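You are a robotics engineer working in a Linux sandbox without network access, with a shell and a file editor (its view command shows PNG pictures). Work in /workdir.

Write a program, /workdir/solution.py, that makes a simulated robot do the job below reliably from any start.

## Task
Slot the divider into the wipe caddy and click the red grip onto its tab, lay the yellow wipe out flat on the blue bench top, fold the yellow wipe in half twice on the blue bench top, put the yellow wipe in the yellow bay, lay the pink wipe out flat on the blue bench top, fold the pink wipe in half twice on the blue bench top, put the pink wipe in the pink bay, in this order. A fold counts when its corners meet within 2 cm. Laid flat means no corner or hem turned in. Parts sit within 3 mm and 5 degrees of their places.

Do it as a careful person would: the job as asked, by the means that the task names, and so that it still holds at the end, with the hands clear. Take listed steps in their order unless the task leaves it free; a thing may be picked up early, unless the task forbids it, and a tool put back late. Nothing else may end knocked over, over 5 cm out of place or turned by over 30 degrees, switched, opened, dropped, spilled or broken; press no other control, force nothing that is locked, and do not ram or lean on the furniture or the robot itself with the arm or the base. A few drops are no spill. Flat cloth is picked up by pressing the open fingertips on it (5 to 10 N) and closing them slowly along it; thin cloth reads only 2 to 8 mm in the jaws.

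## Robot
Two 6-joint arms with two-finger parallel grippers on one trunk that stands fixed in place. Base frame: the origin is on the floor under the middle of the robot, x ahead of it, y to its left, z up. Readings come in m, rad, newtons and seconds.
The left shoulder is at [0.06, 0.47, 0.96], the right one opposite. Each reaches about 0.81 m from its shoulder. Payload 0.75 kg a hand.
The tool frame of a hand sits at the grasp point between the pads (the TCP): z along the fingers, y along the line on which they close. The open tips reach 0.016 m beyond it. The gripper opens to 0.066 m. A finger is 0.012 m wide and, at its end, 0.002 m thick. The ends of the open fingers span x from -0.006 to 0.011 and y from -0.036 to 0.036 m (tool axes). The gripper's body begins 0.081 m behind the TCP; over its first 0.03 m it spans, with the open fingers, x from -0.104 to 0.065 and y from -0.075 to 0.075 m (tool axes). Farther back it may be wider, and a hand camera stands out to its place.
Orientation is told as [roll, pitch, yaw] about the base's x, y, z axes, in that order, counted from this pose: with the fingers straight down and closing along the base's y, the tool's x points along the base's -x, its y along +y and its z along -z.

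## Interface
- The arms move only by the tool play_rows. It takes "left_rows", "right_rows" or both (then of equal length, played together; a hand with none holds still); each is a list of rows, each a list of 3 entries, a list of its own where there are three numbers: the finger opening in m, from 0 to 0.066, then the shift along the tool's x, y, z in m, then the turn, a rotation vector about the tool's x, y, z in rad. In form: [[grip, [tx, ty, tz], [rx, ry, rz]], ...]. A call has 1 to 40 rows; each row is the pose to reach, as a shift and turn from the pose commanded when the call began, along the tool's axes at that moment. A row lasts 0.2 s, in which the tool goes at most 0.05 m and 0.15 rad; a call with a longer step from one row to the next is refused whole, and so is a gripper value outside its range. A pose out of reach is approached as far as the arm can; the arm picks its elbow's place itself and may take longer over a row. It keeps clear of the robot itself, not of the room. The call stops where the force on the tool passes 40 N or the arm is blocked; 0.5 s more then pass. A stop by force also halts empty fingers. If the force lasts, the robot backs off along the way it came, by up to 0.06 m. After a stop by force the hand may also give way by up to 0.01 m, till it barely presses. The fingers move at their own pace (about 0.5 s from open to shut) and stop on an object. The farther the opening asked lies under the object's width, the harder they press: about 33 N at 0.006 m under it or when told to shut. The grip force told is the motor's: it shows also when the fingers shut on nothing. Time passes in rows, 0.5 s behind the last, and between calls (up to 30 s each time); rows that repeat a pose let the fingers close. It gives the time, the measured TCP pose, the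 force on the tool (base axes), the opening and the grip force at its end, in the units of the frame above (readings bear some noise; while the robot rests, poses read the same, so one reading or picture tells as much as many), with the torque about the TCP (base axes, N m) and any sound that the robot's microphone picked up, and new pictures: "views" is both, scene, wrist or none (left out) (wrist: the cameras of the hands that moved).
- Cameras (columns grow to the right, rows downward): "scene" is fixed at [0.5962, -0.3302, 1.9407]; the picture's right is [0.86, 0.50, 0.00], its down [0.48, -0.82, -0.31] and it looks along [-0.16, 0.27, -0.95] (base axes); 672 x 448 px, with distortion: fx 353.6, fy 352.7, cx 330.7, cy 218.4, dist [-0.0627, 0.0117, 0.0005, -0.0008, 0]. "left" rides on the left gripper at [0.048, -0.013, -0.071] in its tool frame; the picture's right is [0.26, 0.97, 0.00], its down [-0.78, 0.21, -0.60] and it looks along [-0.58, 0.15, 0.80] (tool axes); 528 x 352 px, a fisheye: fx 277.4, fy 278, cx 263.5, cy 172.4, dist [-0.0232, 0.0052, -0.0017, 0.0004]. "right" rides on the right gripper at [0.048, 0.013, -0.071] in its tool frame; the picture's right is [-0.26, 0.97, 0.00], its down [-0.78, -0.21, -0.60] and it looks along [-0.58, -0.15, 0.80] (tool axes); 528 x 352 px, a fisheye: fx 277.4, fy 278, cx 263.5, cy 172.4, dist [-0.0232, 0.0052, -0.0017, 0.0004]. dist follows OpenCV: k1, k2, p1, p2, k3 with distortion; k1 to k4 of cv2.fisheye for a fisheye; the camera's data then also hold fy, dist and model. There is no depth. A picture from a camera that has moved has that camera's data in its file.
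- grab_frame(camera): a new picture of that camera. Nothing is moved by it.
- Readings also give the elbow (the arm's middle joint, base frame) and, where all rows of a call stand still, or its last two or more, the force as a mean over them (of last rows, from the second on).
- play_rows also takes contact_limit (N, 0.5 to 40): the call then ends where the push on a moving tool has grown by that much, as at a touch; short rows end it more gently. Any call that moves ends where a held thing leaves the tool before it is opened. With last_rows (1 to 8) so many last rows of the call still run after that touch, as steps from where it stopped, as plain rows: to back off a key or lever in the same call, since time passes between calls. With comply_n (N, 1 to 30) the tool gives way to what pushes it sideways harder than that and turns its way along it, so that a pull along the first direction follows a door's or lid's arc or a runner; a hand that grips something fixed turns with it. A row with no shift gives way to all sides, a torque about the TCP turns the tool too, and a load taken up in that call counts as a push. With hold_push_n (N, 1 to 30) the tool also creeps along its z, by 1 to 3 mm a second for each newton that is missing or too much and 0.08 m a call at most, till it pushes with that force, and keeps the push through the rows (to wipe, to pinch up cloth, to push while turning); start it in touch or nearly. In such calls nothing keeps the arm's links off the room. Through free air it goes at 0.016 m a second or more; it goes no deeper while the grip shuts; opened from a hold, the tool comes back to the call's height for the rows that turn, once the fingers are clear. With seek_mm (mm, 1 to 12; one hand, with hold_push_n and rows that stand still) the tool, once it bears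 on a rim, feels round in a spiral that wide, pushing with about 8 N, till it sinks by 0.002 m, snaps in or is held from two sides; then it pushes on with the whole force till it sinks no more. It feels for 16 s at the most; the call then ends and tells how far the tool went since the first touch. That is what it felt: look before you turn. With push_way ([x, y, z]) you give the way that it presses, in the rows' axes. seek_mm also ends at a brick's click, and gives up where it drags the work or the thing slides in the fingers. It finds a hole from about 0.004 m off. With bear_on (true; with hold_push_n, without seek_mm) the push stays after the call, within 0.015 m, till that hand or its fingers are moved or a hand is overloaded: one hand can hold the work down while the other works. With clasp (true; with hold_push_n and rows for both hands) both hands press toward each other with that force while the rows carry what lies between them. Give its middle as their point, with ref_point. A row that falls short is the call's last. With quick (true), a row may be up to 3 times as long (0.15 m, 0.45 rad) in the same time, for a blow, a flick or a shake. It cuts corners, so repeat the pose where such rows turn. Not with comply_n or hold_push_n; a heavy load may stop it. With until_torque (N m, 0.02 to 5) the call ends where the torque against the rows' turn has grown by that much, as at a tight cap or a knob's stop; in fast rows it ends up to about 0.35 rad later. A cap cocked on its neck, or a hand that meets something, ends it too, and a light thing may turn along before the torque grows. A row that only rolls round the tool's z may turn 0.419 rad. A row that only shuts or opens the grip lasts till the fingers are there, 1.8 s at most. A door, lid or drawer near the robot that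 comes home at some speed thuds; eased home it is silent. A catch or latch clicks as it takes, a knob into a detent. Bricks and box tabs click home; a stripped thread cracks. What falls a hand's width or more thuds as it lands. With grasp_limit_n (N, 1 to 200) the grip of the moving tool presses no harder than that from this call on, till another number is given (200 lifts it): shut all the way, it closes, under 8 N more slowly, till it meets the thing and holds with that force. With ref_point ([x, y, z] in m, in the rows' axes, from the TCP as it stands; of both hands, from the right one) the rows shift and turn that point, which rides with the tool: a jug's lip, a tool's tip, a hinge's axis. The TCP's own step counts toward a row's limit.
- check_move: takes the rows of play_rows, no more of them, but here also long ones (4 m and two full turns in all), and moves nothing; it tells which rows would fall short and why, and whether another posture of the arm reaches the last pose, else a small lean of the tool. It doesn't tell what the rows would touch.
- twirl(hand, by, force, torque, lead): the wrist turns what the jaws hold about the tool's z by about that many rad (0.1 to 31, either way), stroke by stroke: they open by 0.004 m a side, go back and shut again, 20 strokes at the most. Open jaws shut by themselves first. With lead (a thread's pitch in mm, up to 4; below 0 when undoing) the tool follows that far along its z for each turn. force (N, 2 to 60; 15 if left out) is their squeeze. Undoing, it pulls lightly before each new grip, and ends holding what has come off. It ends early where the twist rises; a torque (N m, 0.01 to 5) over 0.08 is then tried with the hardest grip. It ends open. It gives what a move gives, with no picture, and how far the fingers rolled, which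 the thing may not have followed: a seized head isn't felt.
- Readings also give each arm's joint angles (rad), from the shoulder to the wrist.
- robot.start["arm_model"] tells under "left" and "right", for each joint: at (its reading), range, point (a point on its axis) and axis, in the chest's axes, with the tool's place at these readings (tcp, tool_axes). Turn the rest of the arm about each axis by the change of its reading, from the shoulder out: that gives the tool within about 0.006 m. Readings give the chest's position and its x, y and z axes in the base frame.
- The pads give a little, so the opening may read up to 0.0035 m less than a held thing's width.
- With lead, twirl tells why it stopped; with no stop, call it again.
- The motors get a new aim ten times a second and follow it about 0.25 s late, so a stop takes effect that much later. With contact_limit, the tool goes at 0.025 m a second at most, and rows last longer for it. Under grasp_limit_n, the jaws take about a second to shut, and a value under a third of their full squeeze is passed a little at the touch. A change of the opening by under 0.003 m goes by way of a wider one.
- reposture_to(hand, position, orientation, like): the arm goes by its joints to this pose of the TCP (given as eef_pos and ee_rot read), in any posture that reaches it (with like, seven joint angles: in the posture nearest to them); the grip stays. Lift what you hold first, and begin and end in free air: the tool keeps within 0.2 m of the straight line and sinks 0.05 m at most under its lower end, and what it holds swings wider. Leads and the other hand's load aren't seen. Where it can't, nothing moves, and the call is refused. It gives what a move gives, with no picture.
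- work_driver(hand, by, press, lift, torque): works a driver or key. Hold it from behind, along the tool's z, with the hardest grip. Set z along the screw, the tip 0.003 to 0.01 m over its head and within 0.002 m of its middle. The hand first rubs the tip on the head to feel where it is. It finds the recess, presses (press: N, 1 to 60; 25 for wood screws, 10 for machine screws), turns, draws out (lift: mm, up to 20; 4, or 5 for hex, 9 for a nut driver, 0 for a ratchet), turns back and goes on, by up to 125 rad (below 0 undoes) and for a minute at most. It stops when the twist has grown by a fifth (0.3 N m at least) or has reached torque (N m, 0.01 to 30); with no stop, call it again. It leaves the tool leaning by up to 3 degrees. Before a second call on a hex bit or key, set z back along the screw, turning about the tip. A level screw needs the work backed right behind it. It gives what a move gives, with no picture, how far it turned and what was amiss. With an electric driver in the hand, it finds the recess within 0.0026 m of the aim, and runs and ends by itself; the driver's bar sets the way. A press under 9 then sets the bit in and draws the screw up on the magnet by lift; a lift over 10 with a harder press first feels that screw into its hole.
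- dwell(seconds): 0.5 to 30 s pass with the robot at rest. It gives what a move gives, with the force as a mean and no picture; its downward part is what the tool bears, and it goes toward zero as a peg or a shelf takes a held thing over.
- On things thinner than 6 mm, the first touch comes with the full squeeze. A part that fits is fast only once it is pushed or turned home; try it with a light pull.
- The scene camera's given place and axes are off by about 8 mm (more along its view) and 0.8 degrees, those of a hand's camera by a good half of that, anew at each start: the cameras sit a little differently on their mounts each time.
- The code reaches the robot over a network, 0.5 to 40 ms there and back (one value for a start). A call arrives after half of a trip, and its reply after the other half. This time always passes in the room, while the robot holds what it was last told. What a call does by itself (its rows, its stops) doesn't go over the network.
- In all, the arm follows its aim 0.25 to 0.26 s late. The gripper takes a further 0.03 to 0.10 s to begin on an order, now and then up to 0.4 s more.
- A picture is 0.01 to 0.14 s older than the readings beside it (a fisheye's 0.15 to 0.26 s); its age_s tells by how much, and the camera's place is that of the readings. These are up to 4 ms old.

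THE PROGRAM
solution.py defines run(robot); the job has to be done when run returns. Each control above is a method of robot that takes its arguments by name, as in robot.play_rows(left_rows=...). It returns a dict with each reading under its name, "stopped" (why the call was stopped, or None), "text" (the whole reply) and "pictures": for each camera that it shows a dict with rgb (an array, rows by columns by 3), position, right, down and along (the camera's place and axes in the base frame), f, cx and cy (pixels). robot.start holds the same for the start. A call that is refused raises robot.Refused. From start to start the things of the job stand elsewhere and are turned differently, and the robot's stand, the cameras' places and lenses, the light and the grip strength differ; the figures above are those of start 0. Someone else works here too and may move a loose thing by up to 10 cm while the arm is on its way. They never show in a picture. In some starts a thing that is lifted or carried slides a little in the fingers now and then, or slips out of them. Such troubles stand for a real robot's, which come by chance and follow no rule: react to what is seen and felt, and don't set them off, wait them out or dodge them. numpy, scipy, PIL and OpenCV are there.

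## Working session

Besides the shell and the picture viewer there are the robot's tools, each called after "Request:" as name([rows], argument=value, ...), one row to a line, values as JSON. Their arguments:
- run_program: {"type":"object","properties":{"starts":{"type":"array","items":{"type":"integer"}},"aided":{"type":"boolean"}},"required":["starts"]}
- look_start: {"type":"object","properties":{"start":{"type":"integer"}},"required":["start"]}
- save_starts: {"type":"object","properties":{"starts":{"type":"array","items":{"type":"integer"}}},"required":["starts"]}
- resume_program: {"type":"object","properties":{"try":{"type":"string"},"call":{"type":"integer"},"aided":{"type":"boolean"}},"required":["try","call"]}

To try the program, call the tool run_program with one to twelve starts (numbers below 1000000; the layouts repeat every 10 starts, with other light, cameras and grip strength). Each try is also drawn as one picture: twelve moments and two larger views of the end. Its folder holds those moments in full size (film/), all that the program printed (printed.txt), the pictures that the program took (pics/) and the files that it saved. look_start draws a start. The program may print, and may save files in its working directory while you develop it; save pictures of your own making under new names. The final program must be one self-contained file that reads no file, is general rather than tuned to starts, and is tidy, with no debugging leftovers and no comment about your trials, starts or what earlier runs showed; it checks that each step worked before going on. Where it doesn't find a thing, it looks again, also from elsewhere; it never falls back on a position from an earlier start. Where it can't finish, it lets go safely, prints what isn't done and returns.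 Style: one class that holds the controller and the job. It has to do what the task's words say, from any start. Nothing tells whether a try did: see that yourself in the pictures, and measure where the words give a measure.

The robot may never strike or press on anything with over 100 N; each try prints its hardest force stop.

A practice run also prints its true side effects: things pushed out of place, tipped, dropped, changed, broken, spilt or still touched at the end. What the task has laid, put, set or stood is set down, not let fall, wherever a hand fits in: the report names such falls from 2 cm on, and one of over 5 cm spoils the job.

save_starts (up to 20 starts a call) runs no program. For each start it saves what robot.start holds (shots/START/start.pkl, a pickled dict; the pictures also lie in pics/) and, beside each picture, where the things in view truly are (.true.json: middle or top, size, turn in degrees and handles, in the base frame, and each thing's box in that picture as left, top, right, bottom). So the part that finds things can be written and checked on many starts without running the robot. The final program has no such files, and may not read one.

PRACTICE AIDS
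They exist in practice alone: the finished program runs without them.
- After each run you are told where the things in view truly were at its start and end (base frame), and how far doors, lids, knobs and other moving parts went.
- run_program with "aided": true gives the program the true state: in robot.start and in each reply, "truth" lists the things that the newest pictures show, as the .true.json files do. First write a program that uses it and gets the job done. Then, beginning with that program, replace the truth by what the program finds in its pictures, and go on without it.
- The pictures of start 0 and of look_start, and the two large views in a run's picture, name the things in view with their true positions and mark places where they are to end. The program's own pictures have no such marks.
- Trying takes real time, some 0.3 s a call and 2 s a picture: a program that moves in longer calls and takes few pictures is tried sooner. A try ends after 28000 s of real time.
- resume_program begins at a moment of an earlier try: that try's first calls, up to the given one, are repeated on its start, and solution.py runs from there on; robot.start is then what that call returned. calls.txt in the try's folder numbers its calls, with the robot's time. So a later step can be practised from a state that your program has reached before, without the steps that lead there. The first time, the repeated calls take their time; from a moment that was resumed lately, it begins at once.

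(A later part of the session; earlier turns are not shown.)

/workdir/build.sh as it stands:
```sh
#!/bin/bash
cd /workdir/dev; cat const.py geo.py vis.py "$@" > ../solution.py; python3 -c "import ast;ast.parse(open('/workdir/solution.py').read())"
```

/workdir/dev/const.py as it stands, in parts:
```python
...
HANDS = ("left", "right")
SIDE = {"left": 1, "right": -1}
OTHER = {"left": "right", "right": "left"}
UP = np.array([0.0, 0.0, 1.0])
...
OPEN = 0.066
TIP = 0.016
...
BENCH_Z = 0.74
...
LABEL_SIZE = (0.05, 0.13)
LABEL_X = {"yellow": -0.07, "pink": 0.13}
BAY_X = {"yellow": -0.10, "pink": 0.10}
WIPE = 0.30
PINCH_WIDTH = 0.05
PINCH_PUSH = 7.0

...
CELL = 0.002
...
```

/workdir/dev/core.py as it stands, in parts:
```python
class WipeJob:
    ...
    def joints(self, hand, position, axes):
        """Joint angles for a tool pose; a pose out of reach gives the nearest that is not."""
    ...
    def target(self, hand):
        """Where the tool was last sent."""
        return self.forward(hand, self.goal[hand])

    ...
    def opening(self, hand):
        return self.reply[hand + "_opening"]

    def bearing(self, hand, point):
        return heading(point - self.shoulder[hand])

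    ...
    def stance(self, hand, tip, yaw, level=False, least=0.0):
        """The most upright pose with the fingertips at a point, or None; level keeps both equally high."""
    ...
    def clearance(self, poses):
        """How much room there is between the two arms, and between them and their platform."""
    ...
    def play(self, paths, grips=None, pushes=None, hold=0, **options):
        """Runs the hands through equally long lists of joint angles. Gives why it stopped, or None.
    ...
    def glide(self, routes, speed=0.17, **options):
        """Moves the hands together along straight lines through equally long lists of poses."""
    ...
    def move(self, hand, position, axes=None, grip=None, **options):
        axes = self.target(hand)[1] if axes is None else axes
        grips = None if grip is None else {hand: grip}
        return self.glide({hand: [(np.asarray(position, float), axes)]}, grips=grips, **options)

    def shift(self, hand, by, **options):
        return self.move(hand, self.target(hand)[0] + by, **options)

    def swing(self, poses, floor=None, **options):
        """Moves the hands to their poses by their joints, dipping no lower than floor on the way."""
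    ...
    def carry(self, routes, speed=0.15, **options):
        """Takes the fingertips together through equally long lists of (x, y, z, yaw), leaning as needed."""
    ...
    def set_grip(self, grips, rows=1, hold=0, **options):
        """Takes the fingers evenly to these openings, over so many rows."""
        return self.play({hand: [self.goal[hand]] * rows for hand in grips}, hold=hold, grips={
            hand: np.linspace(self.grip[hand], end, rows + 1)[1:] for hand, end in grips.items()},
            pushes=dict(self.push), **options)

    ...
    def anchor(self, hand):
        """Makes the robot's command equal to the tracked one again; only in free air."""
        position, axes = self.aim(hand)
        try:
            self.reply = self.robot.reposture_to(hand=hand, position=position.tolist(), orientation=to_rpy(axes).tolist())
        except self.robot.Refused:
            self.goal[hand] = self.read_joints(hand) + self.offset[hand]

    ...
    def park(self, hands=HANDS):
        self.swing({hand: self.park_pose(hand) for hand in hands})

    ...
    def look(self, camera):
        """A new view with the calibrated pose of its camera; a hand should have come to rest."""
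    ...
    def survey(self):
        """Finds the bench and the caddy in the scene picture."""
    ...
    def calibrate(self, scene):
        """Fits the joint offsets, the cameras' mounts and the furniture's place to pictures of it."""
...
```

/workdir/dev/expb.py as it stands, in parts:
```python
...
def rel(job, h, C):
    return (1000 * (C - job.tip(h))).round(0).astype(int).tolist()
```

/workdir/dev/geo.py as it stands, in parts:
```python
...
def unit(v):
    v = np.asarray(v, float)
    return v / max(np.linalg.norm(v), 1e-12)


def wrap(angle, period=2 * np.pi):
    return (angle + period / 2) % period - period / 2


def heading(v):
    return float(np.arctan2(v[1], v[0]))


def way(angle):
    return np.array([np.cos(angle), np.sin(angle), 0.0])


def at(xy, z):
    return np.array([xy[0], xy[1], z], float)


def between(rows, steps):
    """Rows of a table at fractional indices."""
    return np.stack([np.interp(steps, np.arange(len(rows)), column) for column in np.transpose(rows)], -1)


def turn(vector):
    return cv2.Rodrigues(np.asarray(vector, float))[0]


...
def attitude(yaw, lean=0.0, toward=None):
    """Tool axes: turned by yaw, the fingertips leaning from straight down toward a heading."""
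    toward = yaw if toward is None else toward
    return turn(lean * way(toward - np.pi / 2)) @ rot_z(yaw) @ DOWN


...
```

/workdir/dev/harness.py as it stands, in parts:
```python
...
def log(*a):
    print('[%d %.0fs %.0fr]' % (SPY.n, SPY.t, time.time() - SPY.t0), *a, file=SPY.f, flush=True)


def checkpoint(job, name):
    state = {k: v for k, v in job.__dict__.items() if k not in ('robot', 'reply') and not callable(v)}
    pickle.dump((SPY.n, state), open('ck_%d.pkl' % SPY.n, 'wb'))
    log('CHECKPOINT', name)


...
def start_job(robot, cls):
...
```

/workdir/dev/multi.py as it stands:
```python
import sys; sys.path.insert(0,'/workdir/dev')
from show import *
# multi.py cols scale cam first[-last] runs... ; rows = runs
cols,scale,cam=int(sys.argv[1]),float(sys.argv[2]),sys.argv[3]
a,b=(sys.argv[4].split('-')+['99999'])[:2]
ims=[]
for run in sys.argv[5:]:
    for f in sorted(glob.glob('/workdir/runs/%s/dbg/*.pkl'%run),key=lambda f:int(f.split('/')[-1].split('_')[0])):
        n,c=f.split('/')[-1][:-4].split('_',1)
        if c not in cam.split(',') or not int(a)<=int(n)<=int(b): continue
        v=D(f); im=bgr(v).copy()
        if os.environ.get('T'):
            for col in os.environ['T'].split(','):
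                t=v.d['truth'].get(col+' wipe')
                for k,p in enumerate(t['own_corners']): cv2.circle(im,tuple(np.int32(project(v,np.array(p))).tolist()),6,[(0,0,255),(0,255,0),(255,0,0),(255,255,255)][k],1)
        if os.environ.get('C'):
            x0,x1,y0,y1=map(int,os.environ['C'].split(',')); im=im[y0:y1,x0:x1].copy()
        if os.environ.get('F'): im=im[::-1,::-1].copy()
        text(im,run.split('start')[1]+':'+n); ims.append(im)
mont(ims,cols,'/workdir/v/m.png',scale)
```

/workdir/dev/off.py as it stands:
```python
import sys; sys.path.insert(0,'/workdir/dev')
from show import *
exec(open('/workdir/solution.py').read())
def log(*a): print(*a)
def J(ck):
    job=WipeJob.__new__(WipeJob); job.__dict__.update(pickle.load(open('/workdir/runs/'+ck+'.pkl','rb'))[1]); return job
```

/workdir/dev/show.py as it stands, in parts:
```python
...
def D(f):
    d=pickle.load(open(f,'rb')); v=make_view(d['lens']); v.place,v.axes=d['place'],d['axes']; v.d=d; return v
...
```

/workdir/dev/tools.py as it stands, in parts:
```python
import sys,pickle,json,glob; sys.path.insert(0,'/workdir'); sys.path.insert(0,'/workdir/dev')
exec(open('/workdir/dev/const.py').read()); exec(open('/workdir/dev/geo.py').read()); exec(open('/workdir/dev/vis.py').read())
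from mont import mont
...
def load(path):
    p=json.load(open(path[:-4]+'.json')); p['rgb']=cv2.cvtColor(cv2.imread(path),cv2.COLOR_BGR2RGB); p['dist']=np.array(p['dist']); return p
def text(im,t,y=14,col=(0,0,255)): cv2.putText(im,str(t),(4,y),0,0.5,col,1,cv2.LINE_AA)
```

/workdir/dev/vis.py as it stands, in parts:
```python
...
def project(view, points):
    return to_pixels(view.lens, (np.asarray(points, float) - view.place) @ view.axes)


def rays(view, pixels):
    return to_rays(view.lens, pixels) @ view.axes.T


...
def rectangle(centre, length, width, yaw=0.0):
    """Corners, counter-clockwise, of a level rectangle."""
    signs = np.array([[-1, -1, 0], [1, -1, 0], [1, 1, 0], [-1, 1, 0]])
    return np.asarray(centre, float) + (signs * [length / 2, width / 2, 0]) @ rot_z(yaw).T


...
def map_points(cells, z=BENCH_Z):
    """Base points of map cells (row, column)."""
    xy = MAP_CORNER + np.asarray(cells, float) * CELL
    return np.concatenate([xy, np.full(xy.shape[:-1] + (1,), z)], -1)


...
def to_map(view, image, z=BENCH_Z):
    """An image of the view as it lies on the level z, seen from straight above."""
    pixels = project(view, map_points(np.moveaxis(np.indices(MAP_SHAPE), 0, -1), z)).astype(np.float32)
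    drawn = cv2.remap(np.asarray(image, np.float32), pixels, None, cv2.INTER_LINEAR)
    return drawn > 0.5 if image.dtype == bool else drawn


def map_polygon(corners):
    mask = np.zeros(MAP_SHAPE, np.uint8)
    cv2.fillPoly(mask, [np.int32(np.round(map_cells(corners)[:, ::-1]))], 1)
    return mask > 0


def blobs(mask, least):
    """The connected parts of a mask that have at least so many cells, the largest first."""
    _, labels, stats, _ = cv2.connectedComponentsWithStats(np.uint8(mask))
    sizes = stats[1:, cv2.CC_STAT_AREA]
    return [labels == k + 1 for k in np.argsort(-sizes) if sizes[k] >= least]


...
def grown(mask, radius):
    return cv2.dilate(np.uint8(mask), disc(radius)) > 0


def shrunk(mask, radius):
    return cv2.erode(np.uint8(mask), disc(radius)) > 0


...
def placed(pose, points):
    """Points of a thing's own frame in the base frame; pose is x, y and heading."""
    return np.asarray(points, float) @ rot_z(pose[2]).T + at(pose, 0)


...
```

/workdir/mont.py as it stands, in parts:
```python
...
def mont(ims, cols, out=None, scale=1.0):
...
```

```bash
cd /workdir; cp dev/cloth.py dev/cloth_old.py; cat > dev/shape.py <<'E'


# ---------------------------------------------------------------- the shape of a wipe

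def border_of(mask):
    """Evenly spaced points, counter-clockwise, round the largest part of a map mask."""
    cells = max(cv2.findContours(np.uint8(mask), cv2.RETR_EXTERNAL, cv2.CHAIN_APPROX_NONE)[0], key=len)[:, 0, ::-1]
    points = ndimage.gaussian_filter1d(map_points(np.vstack([cells, cells[:1]])), 1.0, axis=0, mode="wrap")
    run = np.r_[0, np.cumsum(np.linalg.norm(np.diff(points, axis=0), axis=1))]
    points = between(points, np.interp(np.arange(0, run[-1], CELL), run, np.arange(len(run))))
    return points if np.cross(points, np.roll(points, -1, 0))[:, 2].sum() > 0 else points[::-1]


def tips_of(mask, arm=14):
    """The pointed places of an outline, counter-clockwise: each with its point, way out and angle."""
    border = border_of(mask)
    back, ahead = (np.roll(border, side * arm, 0) - np.roll(border, side * 3, 0) for side in (1, -1))
    angles = np.arctan2(np.cross(ahead, back)[:, 2], np.sum(ahead * back, 1)) % (2 * np.pi)
    chords = np.linalg.norm(np.roll(border, arm, 0) - np.roll(border, -arm, 0), axis=1) + (angles > np.pi)
    return [SimpleNamespace(point=border[k], index=k, angle=angles[k], out=heading(-unit(back[k]) - unit(ahead[k])))
            for k in np.flatnonzero((chords == ndimage.minimum_filter1d(chords, arm + 1, mode="wrap")) & (angles < 2.5))]
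E
cat > dev/cloth.py <<'E'

    # ------------------------------------------------------------ holding a wipe

    def wipe_mask(self, view, z=BENCH_Z + 0.002, least=800):
        """Where the wipe covers the level map, or None."""
        mask = to_map(view, getattr(view, self.colour), z) & map_polygon(placed(self.bench, rectangle([0, 0, 0], 0.7, 1.4)))
        mask &= ~map_polygon(placed(self.caddy, rectangle([LABEL_X[self.colour], 0, 0], *np.add(LABEL_SIZE, 0.03))))
        found = blobs(shrunk(grown(mask, 1), 1), least)
        return ndimage.binary_fill_holes(found[0]) if found else None

    def holds(self, hand):
        return self.grip[hand] == 0 and self.opening(hand) > 0.0007

    def catch_pose(self, hand, corner, out, inset=CATCH_INSET):
        """The pose with one fingertip on a corner of the wipe and the other on the bench beyond it, or None."""
        middle = at(corner, BENCH_Z + 0.0005) + (CATCH_GAP - inset) / 2 * way(out)
        options = []
        for yaw in (out + np.pi / 2, out - np.pi / 2):
            pose = self.stance(hand, middle, yaw, level=True)
            if pose is not None:
                axes = turn(CATCH_TILT * way(out + np.pi / 2)) @ pose[1]
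                pose = middle - TIP * axes[:, 2], axes
                others = {OTHER[hand]: self.target(OTHER[hand])}
                room = min(self.clearance({hand: (pose[0] + lift * UP, axes), **others}) for lift in (0, 0.05))
                if room > 0.005:
                    options.append((abs(wrap(yaw - self.bearing(hand, middle))) + 40 * max(0.04 - room, 0), pose))
        return min(options, key=lambda option: option[0])[1] if options else None

    def catch(self, hand, corner, out, inset=CATCH_INSET):
        """Presses the fingertips down across a corner, closes them slowly and lifts it a little."""
        pose = self.catch_pose(hand, corner, out, inset)
        if pose is None:
            log('no catch pose', hand, corner, out)
            return False
        self.swing({hand: (pose[0] + 0.05 * UP, pose[1])}, grips={hand: OPEN}, floor=BENCH_Z + 0.11)
        self.anchor(hand)
        view = self.look(hand)
        points = map_points(np.argwhere(to_map(view, getattr(view, self.colour), BENCH_Z + 0.002)))
        points = points[np.linalg.norm(points - at(corner, BENCH_Z), axis=1) < 0.022]
        ahead = (points - corner) @ way(out)
        if len(points) < 15 or ahead.max() > 0.018:
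            log('corner not there', len(points))
            return False
        seen = points[ahead > ahead.max() - 0.003].mean(0) + 0.002 * way(out)
        log('catch', hand, 'scene->wrist', (1000 * (seen - corner)[:2]).round(0), 'truth', nearest(self, seen))
        pose = self.catch_pose(hand, seen, out, inset) or pose
        self.glide({hand: [(pose[0] + 0.03 * UP, pose[1]), pose]}, grips={hand: inset + CATCH_GAP}, speed=0.06)
        self.play({hand: [self.goal[hand]] * 2}, pushes={hand: [PINCH_PUSH / 2, PINCH_PUSH]}, hold=1)
        self.set_grip({hand: 0.0}, rows=4)
        self.move(hand, pose[0] + 0.035 * UP, speed=0.06)
        self.inward[hand] = wrap(out + np.pi - self.yaw(hand))
        log('caught', self.opening(hand))
        return self.holds(hand)

    def grab_heap(self, hand, mask):
        """Takes the wipe where it is thickest."""
        depth = cv2.distanceTransform(np.uint8(mask), cv2.DIST_L2, 5)
        point = map_points(np.unravel_index(np.argmax(depth), depth.shape), BENCH_Z + 0.012)
        position, axes = self.stance(hand, point, self.bearing(hand, point))
        self.swing({hand: (position + 0.1 * UP, axes)}, grips={hand: 0.05})
        self.move(hand, position, speed=0.1)
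        self.set_grip({hand: 0.0}, rows=3)
        self.shift(hand, 0.1 * UP)
        self.inward[hand] = None
        log('heap', self.opening(hand))
        return self.holds(hand)

    def let_go(self, hands, width=0.035):
        self.set_grip(dict.fromkeys(hands, width), rows=4)
        self.carry({hand: [np.r_[self.tip(hand) + 0.07 * UP, self.yaw(hand)]] for hand in hands})

    def hang_length(self, hand):
        """How far the wipe hangs below a hand, as the other hand's camera sees it."""
        other, top = OTHER[hand], self.tip(hand)
        axes = attitude(self.bearing(other, top), 1.1)
        self.swing({other: (top - 0.23 * UP + axes @ [0.05, 0, -0.24], axes)}, grips={other: OPEN}, hold=2)
        view = self.look(other)
        found = blobs(getattr(view, self.colour), 1500)
        self.park([other])
        if not found:
            return None
        seen = rays(view, np.argwhere(found[0])[:, ::-1])
        ahead = unit((top - view.place) * [1, 1, 0])
        return top[2] - view.place[2] - np.percentile(seen[:, 2] / (seen @ ahead), 0.05) * ((top - view.place) @ ahead)

    def farthest_tip(self, held):
        """The tip of the wipe's outline that lies farthest from the held points."""
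        mask = self.wipe_mask(self.look("scene"))
        tips = [] if mask is None else tips_of(mask)
        tips = [tip for tip in tips if min(np.linalg.norm((tip.point - p)[:2]) for p in held) > 0.1]
        return max(tips, default=None,
                   key=lambda tip: min(np.linalg.norm((tip.point - p)[:2]) for p in held) - 0.03 * abs(tip.angle - np.pi / 2))

    def trail_by_one(self, hand):
        """Lifts the wipe with one hand and draws it out across the bench, so that its lowest corner trails."""
        top = at(self.shoulder[hand] + [0.26, -0.30 * SIDE[hand], 0], BENCH_Z + 0.47)
        yaw = self.bearing(hand, top)
        self.carry({hand: [np.r_[at(self.tip(hand), top[2] - 0.1), self.yaw(hand)], np.r_[top, yaw]]})
        length = self.hang_length(hand)
        log('length', length, rel(self, hand, truth(self)))
        if length is None:
            return False
        start = self.site + [0.11, -0.12 * SIDE[hand], length]
        run = np.array([[-0.02, 0.04], [0, 0.015], [0.12, -0.03], [0.30, max(0.06 - length, -0.22)]])
        run[3, 0] = 0.09 - run[3, 1]
        route = [np.r_[start + [0, SIDE[hand] * along, rise], yaw] for along, rise in run]
        self.carry({hand: route[:1]}, hold=3)
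        self.carry({hand: route[1:]}, speed=0.12)
        return self.holds(hand)

    def pair_marks(self, middle, span, toward):
        """Fingertips and yaws with which the two hands hold an edge across the way toward."""
        marks = {}
        for hand in HANDS:
            inward = heading(way(toward) - [0, SIDE[hand], 0])
            yaw = 0.0 if self.inward[hand] is None else inward - self.inward[hand]
            marks[hand] = np.r_[middle + [0, SIDE[hand] * span / 2, 0], yaw]
        return marks

    def stretch(self, toward):
        """Lifts the wipe with both hands, turns it across the bench and pulls until it is taut. Gives the span."""
        tips = {hand: self.tip(hand) for hand in HANDS}
        line, centre = (tips["left"] - tips["right"]) * [1, 1, 0], (tips["left"] + tips["right"]) / 2
        span, top = np.linalg.norm(line) - 0.02, self.site + [0.15, 0, 0.32]
        ends = self.pair_marks(top, span, toward)
        routes = {hand: [] for hand in HANDS}
        for t in np.linspace(0, 1, 7)[1:]:
            across = way(heading(line) + t * wrap(np.pi / 2 - heading(line)))
            middle = at(centre + t * (top - centre), centre[2] + np.sqrt(t) * (top - centre)[2])
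            for hand in HANDS:
                yaws = [wrap(yaw - self.bearing(hand, top)) for yaw in (self.yaw(hand), ends[hand][3])]
                routes[hand].append(np.r_[middle + SIDE[hand] * span / 2 * across,
                                          self.bearing(hand, top) + yaws[0] + t * (yaws[1] - yaws[0])])
        self.carry(routes)
        while all(self.holds(hand) for hand in HANDS):
            span += 0.015
            self.carry({hand: [mark] for hand, mark in self.pair_marks(top, span, toward).items()})
            ends = [position + TIP * axes[:, 2] for position, axes in map(self.pose, HANDS)]
            reached = np.linalg.norm(ends[0] - ends[1])
            log('span %.3f reached %.4f' % (span, reached), self.reply['left_wrist_force'][1], self.reply['right_wrist_force'][1])
            if reached < span - 0.009 or span > 1.42 * WIPE:
                return reached
        return None

    def trail_by_both(self, span, toward, longest, shortest, rest):
        """Lays out what hangs between the hands, its lowest part ending toward that heading from them."""
        end = self.site + [0 if toward == 0 else WIPE + 0.04, 0, 0]
        shallow = 0.05 + 2 * (longest - shortest)
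        run = [(shortest + shallow + 0.01, longest + 0.03), (shortest + shallow, longest), (shortest - 0.01, shortest - 0.025),
               (0.04, 0.045), (0.008, max(rest, 0.03)), (0.0, rest)]
        marks = [self.pair_marks(end + out * way(toward) + height * UP, span, toward) for out, height in run]
        self.carry({hand: [marks[0][hand]] for hand in HANDS}, hold=4)
        log('hang', (truth(self, 'scene') - end).round(3).tolist())
        self.carry({hand: [mark[hand] for mark in marks[1:]] for hand in HANDS}, speed=0.11, hold=1)
        return all(self.holds(hand) for hand in HANDS)
E
cat >> dev/expb.py <<'E'


def truth(job, camera=None):
    if camera: job.look(camera)
    return np.array(SPY.truth[job.colour + ' wipe']['own_corners'])


def nearest(job, p):
    C = truth(job); k = np.argmin(np.linalg.norm((C - p)[:, :2], axis=1))
    return k, (1000 * (C[k] - at(p, BENCH_Z))).round(0)


def state(job, name):
    C = truth(job, 'scene'); t = SPY.truth[job.colour + ' wipe']
    log('STATE', name, t['own_corners'], 'open', t['lies_open'], 'top', t['top_z'], 'sides', np.linalg.norm(C - np.roll(C, 1, 0), axis=1).round(3))
    return C
E
python3 - <<'E'
p='/workdir/dev/const.py'; s=open(p).read()
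s=s.replace("PINCH_WIDTH = 0.05\n","CATCH_INSET, CATCH_GAP, CATCH_TILT = 0.025, 0.007, 0.07\n")
open(p,'w').write(s)
E
cat > dev/exp5.py <<'E'


def run(robot):
    job = start_job(robot, WipeJob)
    if job.caddy is None:
        for h in HANDS: job.anchor(h)
        job.calibrate(job.survey()); checkpoint(job, 'calibrated')
    job.colour = 'yellow'; job.inward = {}
    job.site = np.array([max(job.bench[0] - 0.275, 0.25), job.bench[1] - 0.035, BENCH_Z])
    job.grab_heap('left', job.wipe_mask(job.look('scene'), BENCH_Z + 0.03))
    job.trail_by_one('left')
    tip = job.farthest_tip([job.tip('left')]); log(tip)
    if not job.catch('right', tip.point, tip.out): return
    span = job.stretch(0.0)
    job.trail_by_both(span - 0.01, 0.0, 0.27, 0.19, 0.05)
    held = [job.tip(h) for h in HANDS]
    job.let_go(['left']); job.park(['left'])
    checkpoint(job, 'second')
    tip = job.farthest_tip(held); log(tip)
    if not job.catch('left', tip.point, tip.out): return
    span = job.stretch(np.pi)
    job.trail_by_both(span - 0.003, np.pi, 0.29, 0.275, 0.004)
    job.let_go(HANDS); job.park()
    state(job, 'laid')
    checkpoint(job, 'laid')
E
sed -i 's/cat const.py geo.py vis.py/cat const.py geo.py vis.py shape.py/' build.sh; ./build.sh core.py cloth.py harness.py expb.py exp5.py
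```

```text
(no output)
```

Request:
run_program(starts=[0,7,4,5], aided=true)

```text
start 0: the program crashed; ended at 156 s after 70 calls; force stops 0; side effects: wp yellow is still touched; picture: runs/022_start0/film.png
truly, at the start (base frame, m): divider middle [0.617, -0.428, 0.779], turned -16.0 degrees; red grip middle [0.433, -0.501, 0.751], turned -13.0 degrees; yellow wipe middle [0.337, 0.4, 0.765], its own corners [[0.321, 0.513, 0.741], [0.325, 0.408, 0.745], [0.435, 0.328, 0.754], [0.25, 0.416, 0.775]], 28% lying open; blue bench top top [0.51, 0.05, 0.74], turned -90.0 degrees; yellow bay top [0.355, -0.25, 0.744], turned -90.0 degrees; pink wipe middle [0.569, 0.405, 0.762], its own corners [[0.605, 0.476, 0.745], [0.536, 0.43, 0.745], [0.515, 0.291, 0.777], [0.682, 0.417, 0.745]], 27% lying open; pink bay top [0.555, -0.25, 0.744], turned -90.0 degrees; white wash tray middle [0.346, 0.354, 0.752], turned -92.0 degrees; divider rest middle [0.617, -0.428, 0.752], turned -16.0 degrees
truly, at the end (base frame, m): divider middle [0.617, -0.428, 0.779], turned -16.0 degrees; red grip middle [0.433, -0.501, 0.751], turned -13.0 degrees; yellow wipe middle [0.271, 0.051, 0.755], its own corners [[0.384, 0.084, 0.781], [0.25, -0.113, 0.789], [0.205, 0.033, 0.743], [0.17, 0.122, 0.727]], 42% lying open; blue bench top top [0.51, 0.05, 0.74], turned -90.0 degrees; yellow bay top [0.355, -0.25, 0.744], turned -90.0 degrees; pink wipe middle [0.569, 0.405, 0.762], its own corners [[0.605, 0.476, 0.745], [0.536, 0.43, 0.745], [0.515, 0.291, 0.777], [0.682, 0.417, 0.745]], 27% lying open; pink bay top [0.555, -0.25, 0.744], turned -90.0 degrees; wipe caddy middle [0.455, -0.25, 0.76], turned -90.0 degrees; white wash tray middle [0.346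, 0.354, 0.752], turned -92.0 degrees; black wash tray middle [0.596, 0.422, 0.752], turned -85.0 degrees
Traceback (most recent call last):
  File "solution.py", line 1193, in run
    span = job.stretch(np.pi)
  File "solution.py", line 969, in stretch
    self.carry(routes)
    ~~~~~~~~~~^^^^^^^^
  File "solution.py", line 684, in carry
    raise Trouble("the %s hand cannot reach" % hand)
<run_path>.Trouble: the right hand cannot reach

start 7: the program ran to its end; ended at 181 s after 80 calls; force stops 0; side effects: none; picture: runs/022_start7/film.png
truly, at the start (base frame, m): divider middle [0.628, -0.429, 0.779], turned 9.0 degrees; red grip middle [0.444, -0.522, 0.751], turned 74.0 degrees; yellow wipe middle [0.341, 0.409, 0.764], its own corners [[0.316, 0.518, 0.745], [0.33, 0.421, 0.745], [0.439, 0.32, 0.774], [0.283, 0.446, 0.745]], 21% lying open; blue bench top top [0.51, 0.05, 0.74], turned -90.0 degrees; yellow bay top [0.355, -0.25, 0.744], turned -90.0 degrees; pink wipe middle [0.558, 0.413, 0.764], its own corners [[0.588, 0.489, 0.741], [0.534, 0.406, 0.741], [0.537, 0.286, 0.741], [0.667, 0.435, 0.759]], 24% lying open; pink bay top [0.555, -0.25, 0.744], turned -90.0 degrees; white wash tray middle [0.35, 0.426, 0.752], turned -85.0 degrees; black wash tray middle [0.67, 0.303, 0.752], turned -83.0 degrees
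truly, at the end (base frame, m): divider middle [0.628, -0.429, 0.779], turned 9.0 degrees; red grip middle [0.444, -0.522, 0.751], turned 74.0 degrees; yellow wipe middle [0.458, 0.019, 0.742], its own corners [[0.311, -0.122, 0.741], [0.598, -0.121, 0.741], [0.607, 0.153, 0.744], [0.318, 0.167, 0.744]], 98% lying open; blue bench top top [0.51, 0.05, 0.74], turned -90.0 degrees; yellow bay top [0.357, -0.252, 0.744], turned -91.0 degrees; pink wipe middle [0.558, 0.413, 0.764], its own corners [[0.588, 0.489, 0.741], [0.534, 0.406, 0.741], [0.537, 0.286, 0.741], [0.667, 0.435, 0.759]], 24% lying open; pink bay top [0.556, -0.255, 0.744], turned -91.0 degrees; white wash tray middle [0.35, 0.426, 0.752], turned -85.0 degrees

start 4: the program ran to its end; ended at 77 s after 36 calls; force stops 0; side effects: wp yellow is still touched; picture: runs/022_start4/film.png
truly, at the start (base frame, m): divider middle [0.583, -0.476, 0.779], turned 24.0 degrees; red grip middle [0.46, -0.543, 0.751], turned 81.0 degrees; yellow wipe middle [0.291, 0.361, 0.766], its own corners [[0.277, 0.479, 0.746], [0.281, 0.367, 0.745], [0.388, 0.265, 0.748], [0.232, 0.394, 0.745]], 19% lying open; blue bench top top [0.46, 0.0, 0.74], turned -90.0 degrees; yellow bay top [0.305, -0.3, 0.744], turned -90.0 degrees; pink wipe middle [0.518, 0.361, 0.763], its own corners [[0.546, 0.45, 0.747], [0.479, 0.368, 0.745], [0.459, 0.247, 0.767], [0.62, 0.361, 0.752]], 26% lying open; pink bay top [0.505, -0.3, 0.744], turned -90.0 degrees; wipe caddy middle [0.405, -0.3, 0.76], turned -90.0 degrees; black wash tray middle [0.54, 0.304, 0.752], turned -78.0 degrees; white wash tray middle [0.296, 0.408, 0.752], turned -92.0 degrees; divider rest middle [0.583, -0.476, 0.752],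 turned 24.0 degrees
truly, at the end (base frame, m): divider middle [0.583, -0.476, 0.779], turned 24.0 degrees; red grip middle [0.46, -0.543, 0.751], turned 81.0 degrees; yellow wipe middle [0.372, 0.017, 0.773], its own corners [[0.346, 0.01, 0.741], [0.404, -0.103, 0.742], [0.433, -0.017, 0.763], [0.347, 0.118, 0.787]], 19% lying open; blue bench top top [0.46, 0.0, 0.74], turned -90.0 degrees; yellow bay top [0.305, -0.3, 0.744], turned -90.0 degrees; pink wipe middle [0.518, 0.361, 0.763], its own corners [[0.546, 0.45, 0.747], [0.479, 0.368, 0.745], [0.459, 0.247, 0.767], [0.62, 0.361, 0.752]], 26% lying open; pink bay top [0.505, -0.3, 0.744], turned -90.0 degrees; black wash tray middle [0.54, 0.304, 0.752], turned -78.0 degrees; wipe caddy middle [0.405, -0.3, 0.76], turned -90.0 degrees; white wash tray middle [0.296, 0.408, 0.752], turned -92.0 degrees; divider rest middle [0.583, -0.476, 0.752], turned 24.0 degrees

start 5: the program ran to its end; ended at 174 s after 77 calls; force stops 0; side effects: none; picture: runs/022_start5/film.png
truly, at the start (base frame, m): divider middle [0.63, -0.44, 0.779], turned 34.0 degrees; red grip middle [0.361, -0.435, 0.751], turned 133.0 degrees; yellow wipe middle [0.391, 0.406, 0.762], its own corners [[0.371, 0.518, 0.746], [0.389, 0.42, 0.745], [0.492, 0.326, 0.758], [0.316, 0.428, 0.752]], 20% lying open; blue bench top top [0.56, 0.05, 0.74], turned -90.0 degrees; yellow bay top [0.405, -0.25, 0.744], turned -90.0 degrees; pink wipe middle [0.609, 0.416, 0.765], its own corners [[0.639, 0.484, 0.742], [0.581, 0.417, 0.741], [0.596, 0.285, 0.742], [0.723, 0.435, 0.743]], 25% lying open; pink bay top [0.605, -0.25, 0.744], turned -90.0 degrees; white wash tray middle [0.404, 0.373, 0.752], turned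 -93.0 degrees; black wash tray middle [0.715, 0.304, 0.752], turned -81.0 degrees
truly, at the end (base frame, m): divider middle [0.63, -0.44, 0.779], turned 34.0 degrees; red grip middle [0.361, -0.435, 0.751], turned 133.0 degrees; yellow wipe middle [0.511, 0.005, 0.742], its own corners [[0.654, 0.148, 0.747], [0.641, -0.134, 0.746], [0.371, -0.145, 0.743], [0.369, 0.148, 0.741]], 95% lying open; blue bench top top [0.56, 0.05, 0.74], turned -90.0 degrees; yellow bay top [0.406, -0.251, 0.744], turned -90.0 degrees; pink wipe middle [0.609, 0.416, 0.765], its own corners [[0.639, 0.484, 0.742], [0.581, 0.417, 0.741], [0.596, 0.285, 0.742], [0.723, 0.435, 0.743]], 25% lying open; pink bay top [0.606, -0.252, 0.744], turned -90.0 degrees; white wash tray middle [0.404, 0.373, 0.752], turned -93.0 degrees
```

```bash
cd /workdir; for s in 0 7 4 5; do echo == $s; cat runs/022_start$s/log.txt | cut -c1-220; done
```

```text
== 0
[24 48s 39r] CHECKPOINT calibrated
[29 60s 55r] heap 0.0033
[33 74s 81r] length 0.19455487923369189 [[-1, 42, -202], [-54, -25, -179], [64, -59, -78], [-51, 43, -67]]
[36 81s 99r] namespace(point=array([ 0.2974, -0.0251,  0.74  ]), index=np.int64(21), angle=np.float64(1.712205241204768), out=-2.399010339009836)
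[40 99s 133r] catch right scene->wrist [-5. -2.] truth (np.int64(1), array([ 4., -0.,  1.]))
[44 106s 147r] caught 0.002
[46 110s 159r] span 0.147 reached 0.1420 -13.5 16.6
[47 110s 160r] span 0.162 reached 0.1598 14.5 16.4
[48 111s 162r] span 0.177 reached 0.1745 -16.5 15.4
[49 112s 164r] span 0.192 reached 0.1894 -16.5 -12.8
[50 113s 165r] span 0.207 reached 0.2026 -16.4 11.1
[51 113s 167r] span 0.222 reached 0.2176 -16.3 15.8
[52 114s 169r] span 0.237 reached 0.2314 -14.8 15.4
[53 115s 171r] span 0.252 reached 0.2463 -15.9 15.9
[54 116s 173r] span 0.267 reached 0.2579 -14.6 15.5
[55 117s 175r] span 0.282 reached 0.2676 -15.6 16.9
[57 120s 184r] hang [[0.439, 0.056, 0.113], [0.41, -0.123, 0.297], [0.374, 0.103, 0.194], [0.369, 0.109, 0.209]]
[61 132s 209r] CHECKPOINT second
[62 132s 210r] namespace(point=array([0.3853, 0.0742, 0.74  ]), index=np.int64(253), angle=np.float64(1.785915847187431), out=0.10285552049319287)
[66 150s 237r] catch left scene->wrist [7. 1.] truth (np.int64(0), array([ 2.,  3., 10.]))
[70 156s 249r] caught 0.0013
== 7
[24 48s 39r] CHECKPOINT calibrated
[29 55s 51r] heap 0.0032
[33 69s 75r] length 0.23991657698367477 [[36, 47, -151], [-28, -16, -238], [16, -38, -217], [-17, 78, 2]]
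[36 77s 90r] namespace(point=array([ 0.3058, -0.0211,  0.74  ]), index=np.int64(15), angle=np.float64(1.7005773031871603), out=-1.9520520968652395)
[40 95s 126r] catch right scene->wrist [-1. -1.] truth (np.int64(1), array([2., 1., 1.]))
[44 100s 136r] caught 0.0019
[46 105s 146r] span 0.178 reached 0.1770 13.8 6.8
[47 106s 148r] span 0.193 reached 0.1911 -11.7 10.2
[48 106s 150r] span 0.208 reached 0.2043 -16.0 13.4
[49 107s 152r] span 0.223 reached 0.2205 -15.0 -12.4
[50 108s 154r] span 0.238 reached 0.2341 -14.9 9.0
[51 109s 155r] span 0.253 reached 0.2464 -14.3 16.9
[52 110s 157r] span 0.268 reached 0.2583 -15.2 17.2
[54 113s 165r] hang [[0.395, 0.114, 0.145], [0.407, -0.124, 0.297], [0.453, 0.009, 0.122], [0.355, 0.11, 0.247]]
[58 126s 189r] CHECKPOINT second
[59 126s 190r] namespace(point=array([0.422, 0.043, 0.74 ]), index=np.int64(254), angle=np.float64(1.254943558280085), out=0.1590328034569979)
[63 144s 218r] catch left scene->wrist [ 5. -6.] truth (np.int64(2), array([5., 1., 6.]))
[67 150s 228r] caught 0.0017
[69 155s 238r] span 0.219 reached 0.2160 -14.9 17.3
[70 156s 239r] span 0.234 reached 0.2306 -13.8 15.8
[71 157s 241r] span 0.249 reached 0.2466 -13.8 15.5
[72 158s 242r] span 0.264 reached 0.2576 -13.5 15.8
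[73 158s 243r] span 0.279 reached 0.2631 -15.6 17.5
[75 161s 248r] hang [[-0.379, -0.123, 0.05], [-0.364, -0.127, 0.324], [-0.356, 0.126, 0.334], [-0.375, 0.161, 0.064]]
[80 181s 274r] STATE laid [[0.311, -0.122, 0.741], [0.598, -0.121, 0.741], [0.607, 0.153, 0.744], [0.318, 0.167, 0.744]] open 0.98 top 0.75 sides [0.289 0.287 0.274 0.289]
[80 181s 274r] CHECKPOINT laid
== 4
[24 48s 41r] CHECKPOINT calibrated
[29 56s 54r] heap 0.0047
[33 70s 109r] length 0.18142393873866505 [[-1, 42, -147], [1, -30, -185], [63, -24, -57], [-16, 62, -17]]
[36 78s 129r] namespace(point=array([ 0.3987, -0.0999,  0.74  ]), index=np.int64(65), angle=np.float64(1.7835461896307543), out=-1.4912631060462815)
[36 78s 129r] no catch pose right [ 0.3987 -0.0999  0.74  ] -1.4912631060462815
== 5
[24 48s 39r] CHECKPOINT calibrated
[29 56s 51r] heap 0.0024
[33 70s 78r] length 0.2511178586993734 [[27, 51, -242], [5, -49, -246], [41, 16, -112], [-58, 25, -68]]
[36 78s 94r] namespace(point=array([ 0.3929, -0.0475,  0.74  ]), index=np.int64(57), angle=np.float64(1.2396579425928187), out=-1.4874268002657973)
[40 96s 127r] catch right scene->wrist [ 2. -5.] truth (np.int64(1), array([-8.,  3.,  4.]))
[44 102s 141r] caught 0.0022
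[46 107s 151r] span 0.211 reached 0.2093 -14.8 -1.9
[47 107s 154r] span 0.226 reached 0.2230 -13.8 4.2
[48 108s 157r] span 0.241 reached 0.2365 10.8 16.6
[49 109s 159r] span 0.256 reached 0.2492 -2.5 17.6
[50 110s 161r] span 0.271 reached 0.2571 -16.3 18.5
[52 113s 171r] hang [[0.454, 0.012, 0.073], [0.398, -0.12, 0.298], [0.432, 0.041, 0.227], [0.344, 0.132, 0.202]]
[56 126s 198r] CHECKPOINT second
[57 126s 199r] namespace(point=array([0.4583, 0.0347, 0.74  ]), index=np.int64(263), angle=np.float64(1.7025618097210542), out=-0.0075767920056248675)
[61 144s 234r] catch left scene->wrist [2. 4.] truth (np.int64(0), array([3., 0., 5.]))
[65 150s 253r] caught 0.0018
[67 155s 263r] span 0.223 reached 0.2216 -15.4 -14.3
[68 156s 265r] span 0.238 reached 0.2373 1.4 16.5
[69 156s 266r] span 0.253 reached 0.2496 -11.0 12.4
[70 157s 267r] span 0.268 reached 0.2562 -15.9 14.6
[72 160s 272r] hang [[-0.367, 0.131, 0.329], [-0.367, -0.131, 0.33], [-0.383, -0.177, 0.076], [-0.357, 0.103, 0.044]]
[77 174s 289r] STATE laid [[0.654, 0.148, 0.747], [0.641, -0.134, 0.746], [0.371, -0.145, 0.743], [0.369, 0.148, 0.741]] open 0.95 top 0.759 sides [0.285 0.282 0.27  0.293]
[77 174s 289r] CHECKPOINT laid
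```

```bash
cd /workdir; cat > /tmp/a.py <<'E'
exec(open('/workdir/dev/off.py').read())
ims=[]
for run,ns in (('022_start7',(36,59,80)),('022_start5',(36,57,77)),('022_start0',(36,62)),('022_start4',(36,))):
    for n in ns:
        v=D('runs/%s/dbg/%03d_scene.pkl'%(run,n))
        im=top(v,0.742,(0.12,0.72),(-0.28,0.32),0.0018); text(im,run[-1]+':%d'%n); ims.append(im)
mont(ims,5,'v/m.png',0.9)
for run in ('022_start7','022_start5'):
  for f in sorted(glob.glob('runs/%s/dbg/*.pkl'%run)):
    t=pickle.load(open(f,'rb'))['truth']; print(f[-14:-4],t['yellow bay']['top'],t['pink bay']['top'],end=' | ') if int(f.split('/')[-1][:3])>30 else None
  print()
E
python3 /tmp/a.py
```

```text
/032_right [0.355, -0.25, 0.744] [0.555, -0.25, 0.744] | /036_scene [0.355, -0.25, 0.744] [0.555, -0.25, 0.744] | /040_right [0.355, -0.25, 0.744] [0.555, -0.25, 0.744] | /054_scene [0.355, -0.25, 0.744] [0.555, -0.25, 0.744] | /059_scene [0.355, -0.25, 0.744] [0.555, -0.25, 0.744] | g/063_left [0.355, -0.25, 0.744] [0.555, -0.25, 0.744] | /075_scene [0.355, -0.25, 0.744] [0.555, -0.25, 0.744] | /080_scene [0.357, -0.252, 0.744] [0.556, -0.255, 0.744] | 
/032_right [0.405, -0.25, 0.744] [0.605, -0.25, 0.744] | /036_scene [0.405, -0.25, 0.744] [0.605, -0.25, 0.744] | /040_right [0.405, -0.25, 0.744] [0.605, -0.25, 0.744] | /052_scene [0.405, -0.25, 0.744] [0.605, -0.25, 0.744] | /057_scene [0.405, -0.25, 0.744] [0.605, -0.25, 0.744] | g/061_left [0.405, -0.25, 0.744] [0.605, -0.25, 0.744] | /072_scene [0.405, -0.25, 0.744] [0.605, -0.25, 0.744] | /077_scene [0.406, -0.251, 0.744] [0.606, -0.252, 0.744] | 
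```

View /workdir/v/m.png

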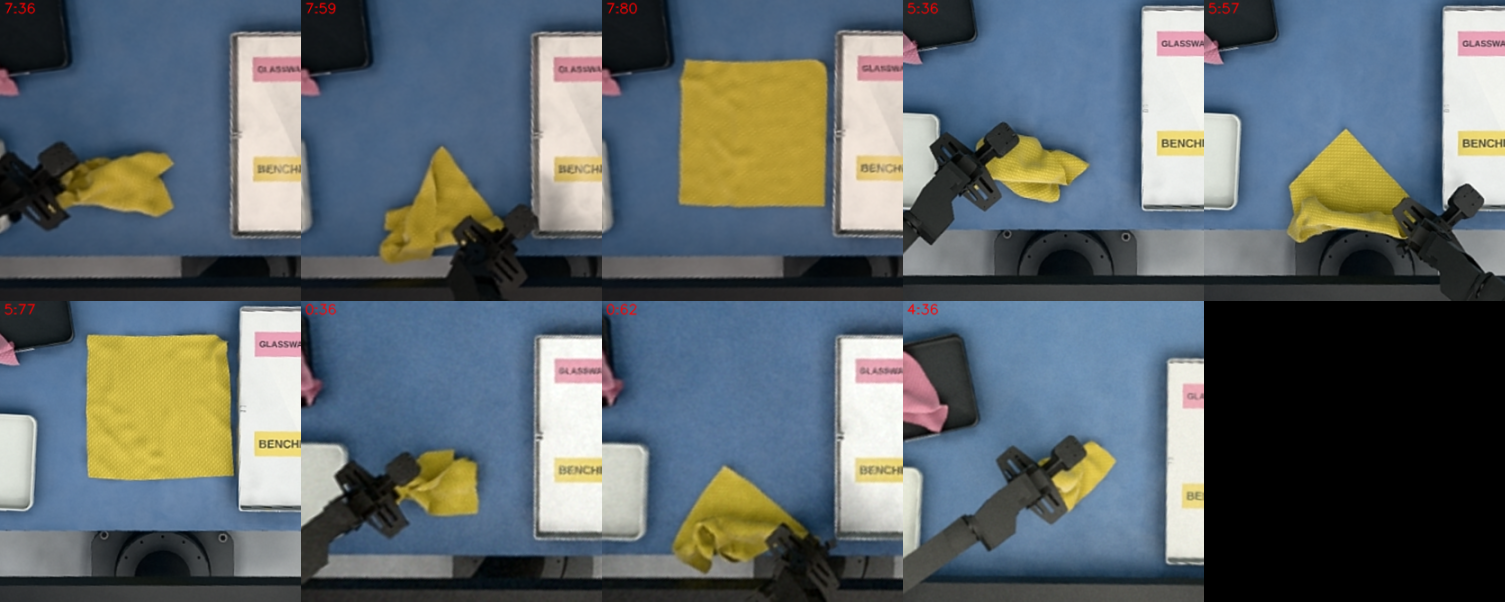

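```bash
cd /workdir; sed -i 's/WIPE = 0.30/WIPE = 0.29/' dev/const.py; cat > dev/exp6.py <<'E'


def vcatch(job, h, corner, out, yaw, inset=0.025, gap=0.007, tilt=0.07, push=7, slide=1.0, lift=0.02):
    middle = at(corner, BENCH_Z + 0.0005) + (gap - inset) / 2 * way(out)
    axes = turn(tilt * way(out + np.pi / 2)) @ job.stance(h, middle, yaw, level=True)[1]
    pos = middle - TIP * axes[:, 2]
    job.swing({h: (pos + 0.04 * UP, axes)}, grips={h: inset + gap}, floor=0.84)
    job.anchor(h)
    job.move(h, pos, speed=0.06)
    job.play({h: [job.goal[h]] * 2}, pushes={h: [push / 2, push]}, hold=1)
    log('down err', (1000 * (job.pose(h)[0] - pos)).round(1))
    end = pos - slide * (inset + gap) / 2 * way(out)
    job.play({h: [job.joints(h, p, axes) for p in np.linspace(pos, end, 6)[1:]]}, grips={h: np.linspace(inset + gap, 0, 6)[1:]}, pushes={h: push})
    log('shut err', (1000 * (job.pose(h)[0] - end)).round(1), job.opening(h))
    job.move(h, end + lift * UP - lift * 0.5 * way(out), speed=0.06, hold=1)
    job.look(h)
    log('caught', job.opening(h), rel(job, h, truth(job)))


def arc(job, ends, yaws, height, rest=0.006, n=8):
    routes = {}
    for h in ends:
        a, ya = job.tip(h), job.yaw(h)
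        routes[h] = []
        for t in np.linspace(0, 1, n + 1)[1:]:
            s = (1 - np.cos(np.pi * t)) / 2 * 0.5 + t * 0.5
            p = a + s * (at(ends[h], BENCH_Z + rest) - a) + height * np.sin(np.pi * t) * UP
            routes[h].append(np.r_[p, ya + t * wrap(yaws[h] - ya)])
    job.carry(routes, speed=0.1, hold=1)


def run(robot):
    job = start_job(robot, WipeJob)
    C = state(job, 'before')
    near = {'right': C[0], 'left': C[3]}; far = {'right': np.array([0.601, -0.13, 0.74]), 'left': C[2]}
    for h in HANDS:
        vcatch(job, h, near[h], SIDE[h] * 3 * np.pi / 4, -SIDE[h] * 3 * np.pi / 4)
    state(job, 'caught')
    checkpoint(job, 'caught')
    arc(job, {h: far[h] + 0.022 * way(-SIDE[h] * 3 * np.pi / 4) for h in HANDS}, {h: -SIDE[h] * np.pi / 4 for h in HANDS}, 0.10, rest=0.012)
    state(job, 'over')
    for h in HANDS: job.look(h)
    checkpoint(job, 'over')
    job.set_grip(dict.fromkeys(HANDS, 0.035), rows=4, hold=1)
    for h in HANDS: job.look(h)
    job.carry({hand: [np.r_[job.tip(hand) + 0.07 * UP, job.yaw(hand)]] for hand in HANDS}, hold=2)
    for h in HANDS: job.look(h)
    job.park()
    state(job, 'folded')
    checkpoint(job, 'folded')
E
./build.sh core.py cloth.py harness.py expb.py exp6.py; echo /workdir/runs/022_start7/ck_80.pkl > resume.txt
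```

```text
(no output)
```

Request:
resume_program(try="022_start7", call=80, aided=true)

```text
start 7: the program ran to its end; ended at 242 s after 30 calls; force stops 0; side effects: none; picture: runs/023_start7/film.png
truly, at the start (base frame, m): divider middle [0.628, -0.429, 0.779], turned 9.0 degrees; red grip middle [0.444, -0.522, 0.751], turned 74.0 degrees; yellow wipe middle [0.341, 0.409, 0.764], its own corners [[0.316, 0.518, 0.745], [0.33, 0.421, 0.745], [0.439, 0.32, 0.774], [0.283, 0.446, 0.745]], 21% lying open; blue bench top top [0.51, 0.05, 0.74], turned -90.0 degrees; yellow bay top [0.355, -0.25, 0.744], turned -90.0 degrees; pink wipe middle [0.558, 0.413, 0.764], its own corners [[0.588, 0.489, 0.741], [0.534, 0.406, 0.741], [0.537, 0.286, 0.741], [0.667, 0.435, 0.759]], 24% lying open; pink bay top [0.555, -0.25, 0.744], turned -90.0 degrees; white wash tray middle [0.35, 0.426, 0.752], turned -85.0 degrees; black wash tray middle [0.67, 0.303, 0.752], turned -83.0 degrees
truly, at the end (base frame, m): divider middle [0.628, -0.429, 0.779], turned 9.0 degrees; red grip middle [0.444, -0.522, 0.751], turned 74.0 degrees; yellow wipe middle [0.538, 0.016, 0.744], its own corners [[0.608, -0.118, 0.756], [0.604, -0.121, 0.741], [0.607, 0.156, 0.741], [0.605, 0.14, 0.749]], 49% lying open; blue bench top top [0.51, 0.05, 0.74], turned -90.0 degrees; yellow bay top [0.357, -0.252, 0.744], turned -91.0 degrees; pink wipe middle [0.558, 0.413, 0.764], its own corners [[0.588, 0.489, 0.741], [0.534, 0.406, 0.741], [0.537, 0.286, 0.741], [0.667, 0.435, 0.759]], 24% lying open; pink bay top [0.557, -0.255, 0.744], turned -91.0 degrees; white wash tray middle [0.35, 0.426, 0.752], turned -85.0 degrees
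```

```bash
cd /workdir; cat runs/023_start7/log.txt; C=130,400,0,230 T=yellow python3 dev/multi.py 4 1.3 right,left 30 023_start7
```

```text
[81 181s 1r] STATE before [[0.311, -0.122, 0.741], [0.598, -0.121, 0.741], [0.607, 0.153, 0.744], [0.318, 0.167, 0.744]] open 0.98 top 0.75 sides [0.289 0.287 0.274 0.289]
[86 202s 19r] down err [0.4 0.1 0.1]
[87 203s 24r] shut err [ 0.  -1.   0.1] 0.0024
[89 204s 28r] caught 0.0024 [[-33, -264, -19], [254, -262, -19], [262, 15, -14], [0, -3, 1]]
[94 225s 67r] down err [-0.2  3.   1.7]
[95 226s 72r] shut err [-1.3  2.   1.8] 0.0015
[97 228s 75r] caught 0.0015 [[6, -5, 9], [258, -26, -19], [268, 253, -14], [10, 234, 5]]
[98 228s 76r] STATE caught [[0.342, -0.102, 0.769], [0.594, -0.123, 0.741], [0.604, 0.156, 0.746], [0.346, 0.137, 0.765]] open 0.95 top 0.773 sides [0.239 0.254 0.279 0.259]
[98 228s 76r] CHECKPOINT caught
[100 233s 90r] STATE over [[0.58, -0.122, 0.759], [0.607, -0.117, 0.741], [0.607, 0.156, 0.743], [0.599, 0.132, 0.752]] open 0.48 top 0.762 sides [0.255 0.033 0.273 0.027]
[102 233s 92r] CHECKPOINT over
[110 242s 104r] STATE folded [[0.608, -0.118, 0.756], [0.604, -0.121, 0.741], [0.607, 0.156, 0.741], [0.605, 0.14, 0.749]] open 0.49 top 0.758 sides [0.258 0.016 0.277 0.018]
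[110 242s 104r] CHECKPOINT folded
```

View /workdir/v/m.png

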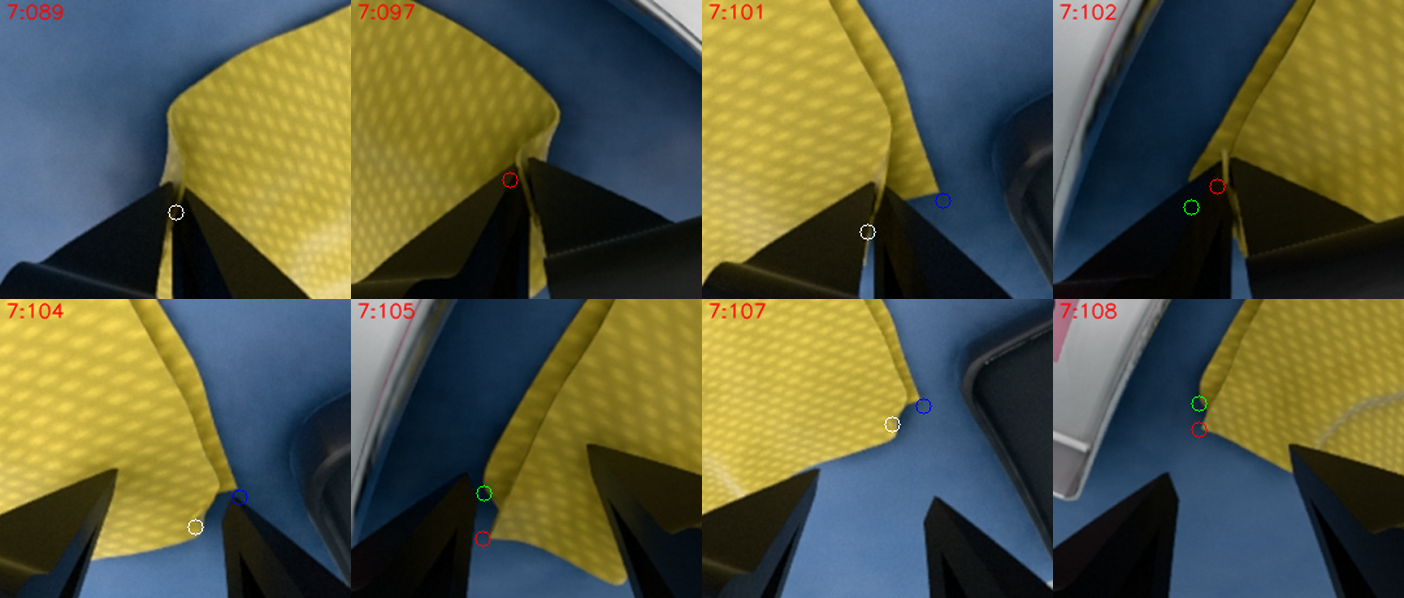

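```bash
cd /workdir; sed -n 78,100p runs/023_start7/calls.txt | cut -c1-150; cat > /tmp/a.py <<'E'
exec(open('/workdir/dev/off.py').read())
ims=[]
for n,c,k in ((104,'left',3),(105,'right',0),(107,'left',3),(108,'right',0)):
    v=D('runs/023_start7/dbg/%03d_%s.pkl'%(n,c)); p=np.array(v.d['truth']['yellow wipe']['own_corners'][k])
    u=project(v,p).astype(int); w=60 if n<106 else 40
    ims.append(cv2.resize(bgr(v)[max(0,u[1]-w):u[1]+w,u[0]-w:u[0]+w],(360,360),interpolation=cv2.INTER_CUBIC))
mont(ims,4,'v/m.png',1)
E
python3 /tmp/a.py
```

```text
78 175.8 s play_rows
79 180.9 s play_rows
80 181.0 s grab_frame
81 181.0 s grab_frame
82 189.7 s play_rows
83 198.3 s play_rows
84 199.0 s reposture_to
85 200.3 s play_rows
86 201.5 s play_rows
87 203.0 s play_rows
88 204.2 s play_rows
89 204.2 s grab_frame
90 212.9 s play_rows
91 221.6 s play_rows
92 222.4 s reposture_to
93 223.7 s play_rows
94 224.9 s play_rows
95 226.4 s play_rows
96 227.5 s play_rows
97 227.6 s grab_frame
98 227.6 s grab_frame
99 233.0 s play_rows
100 233.0 s grab_frame
```

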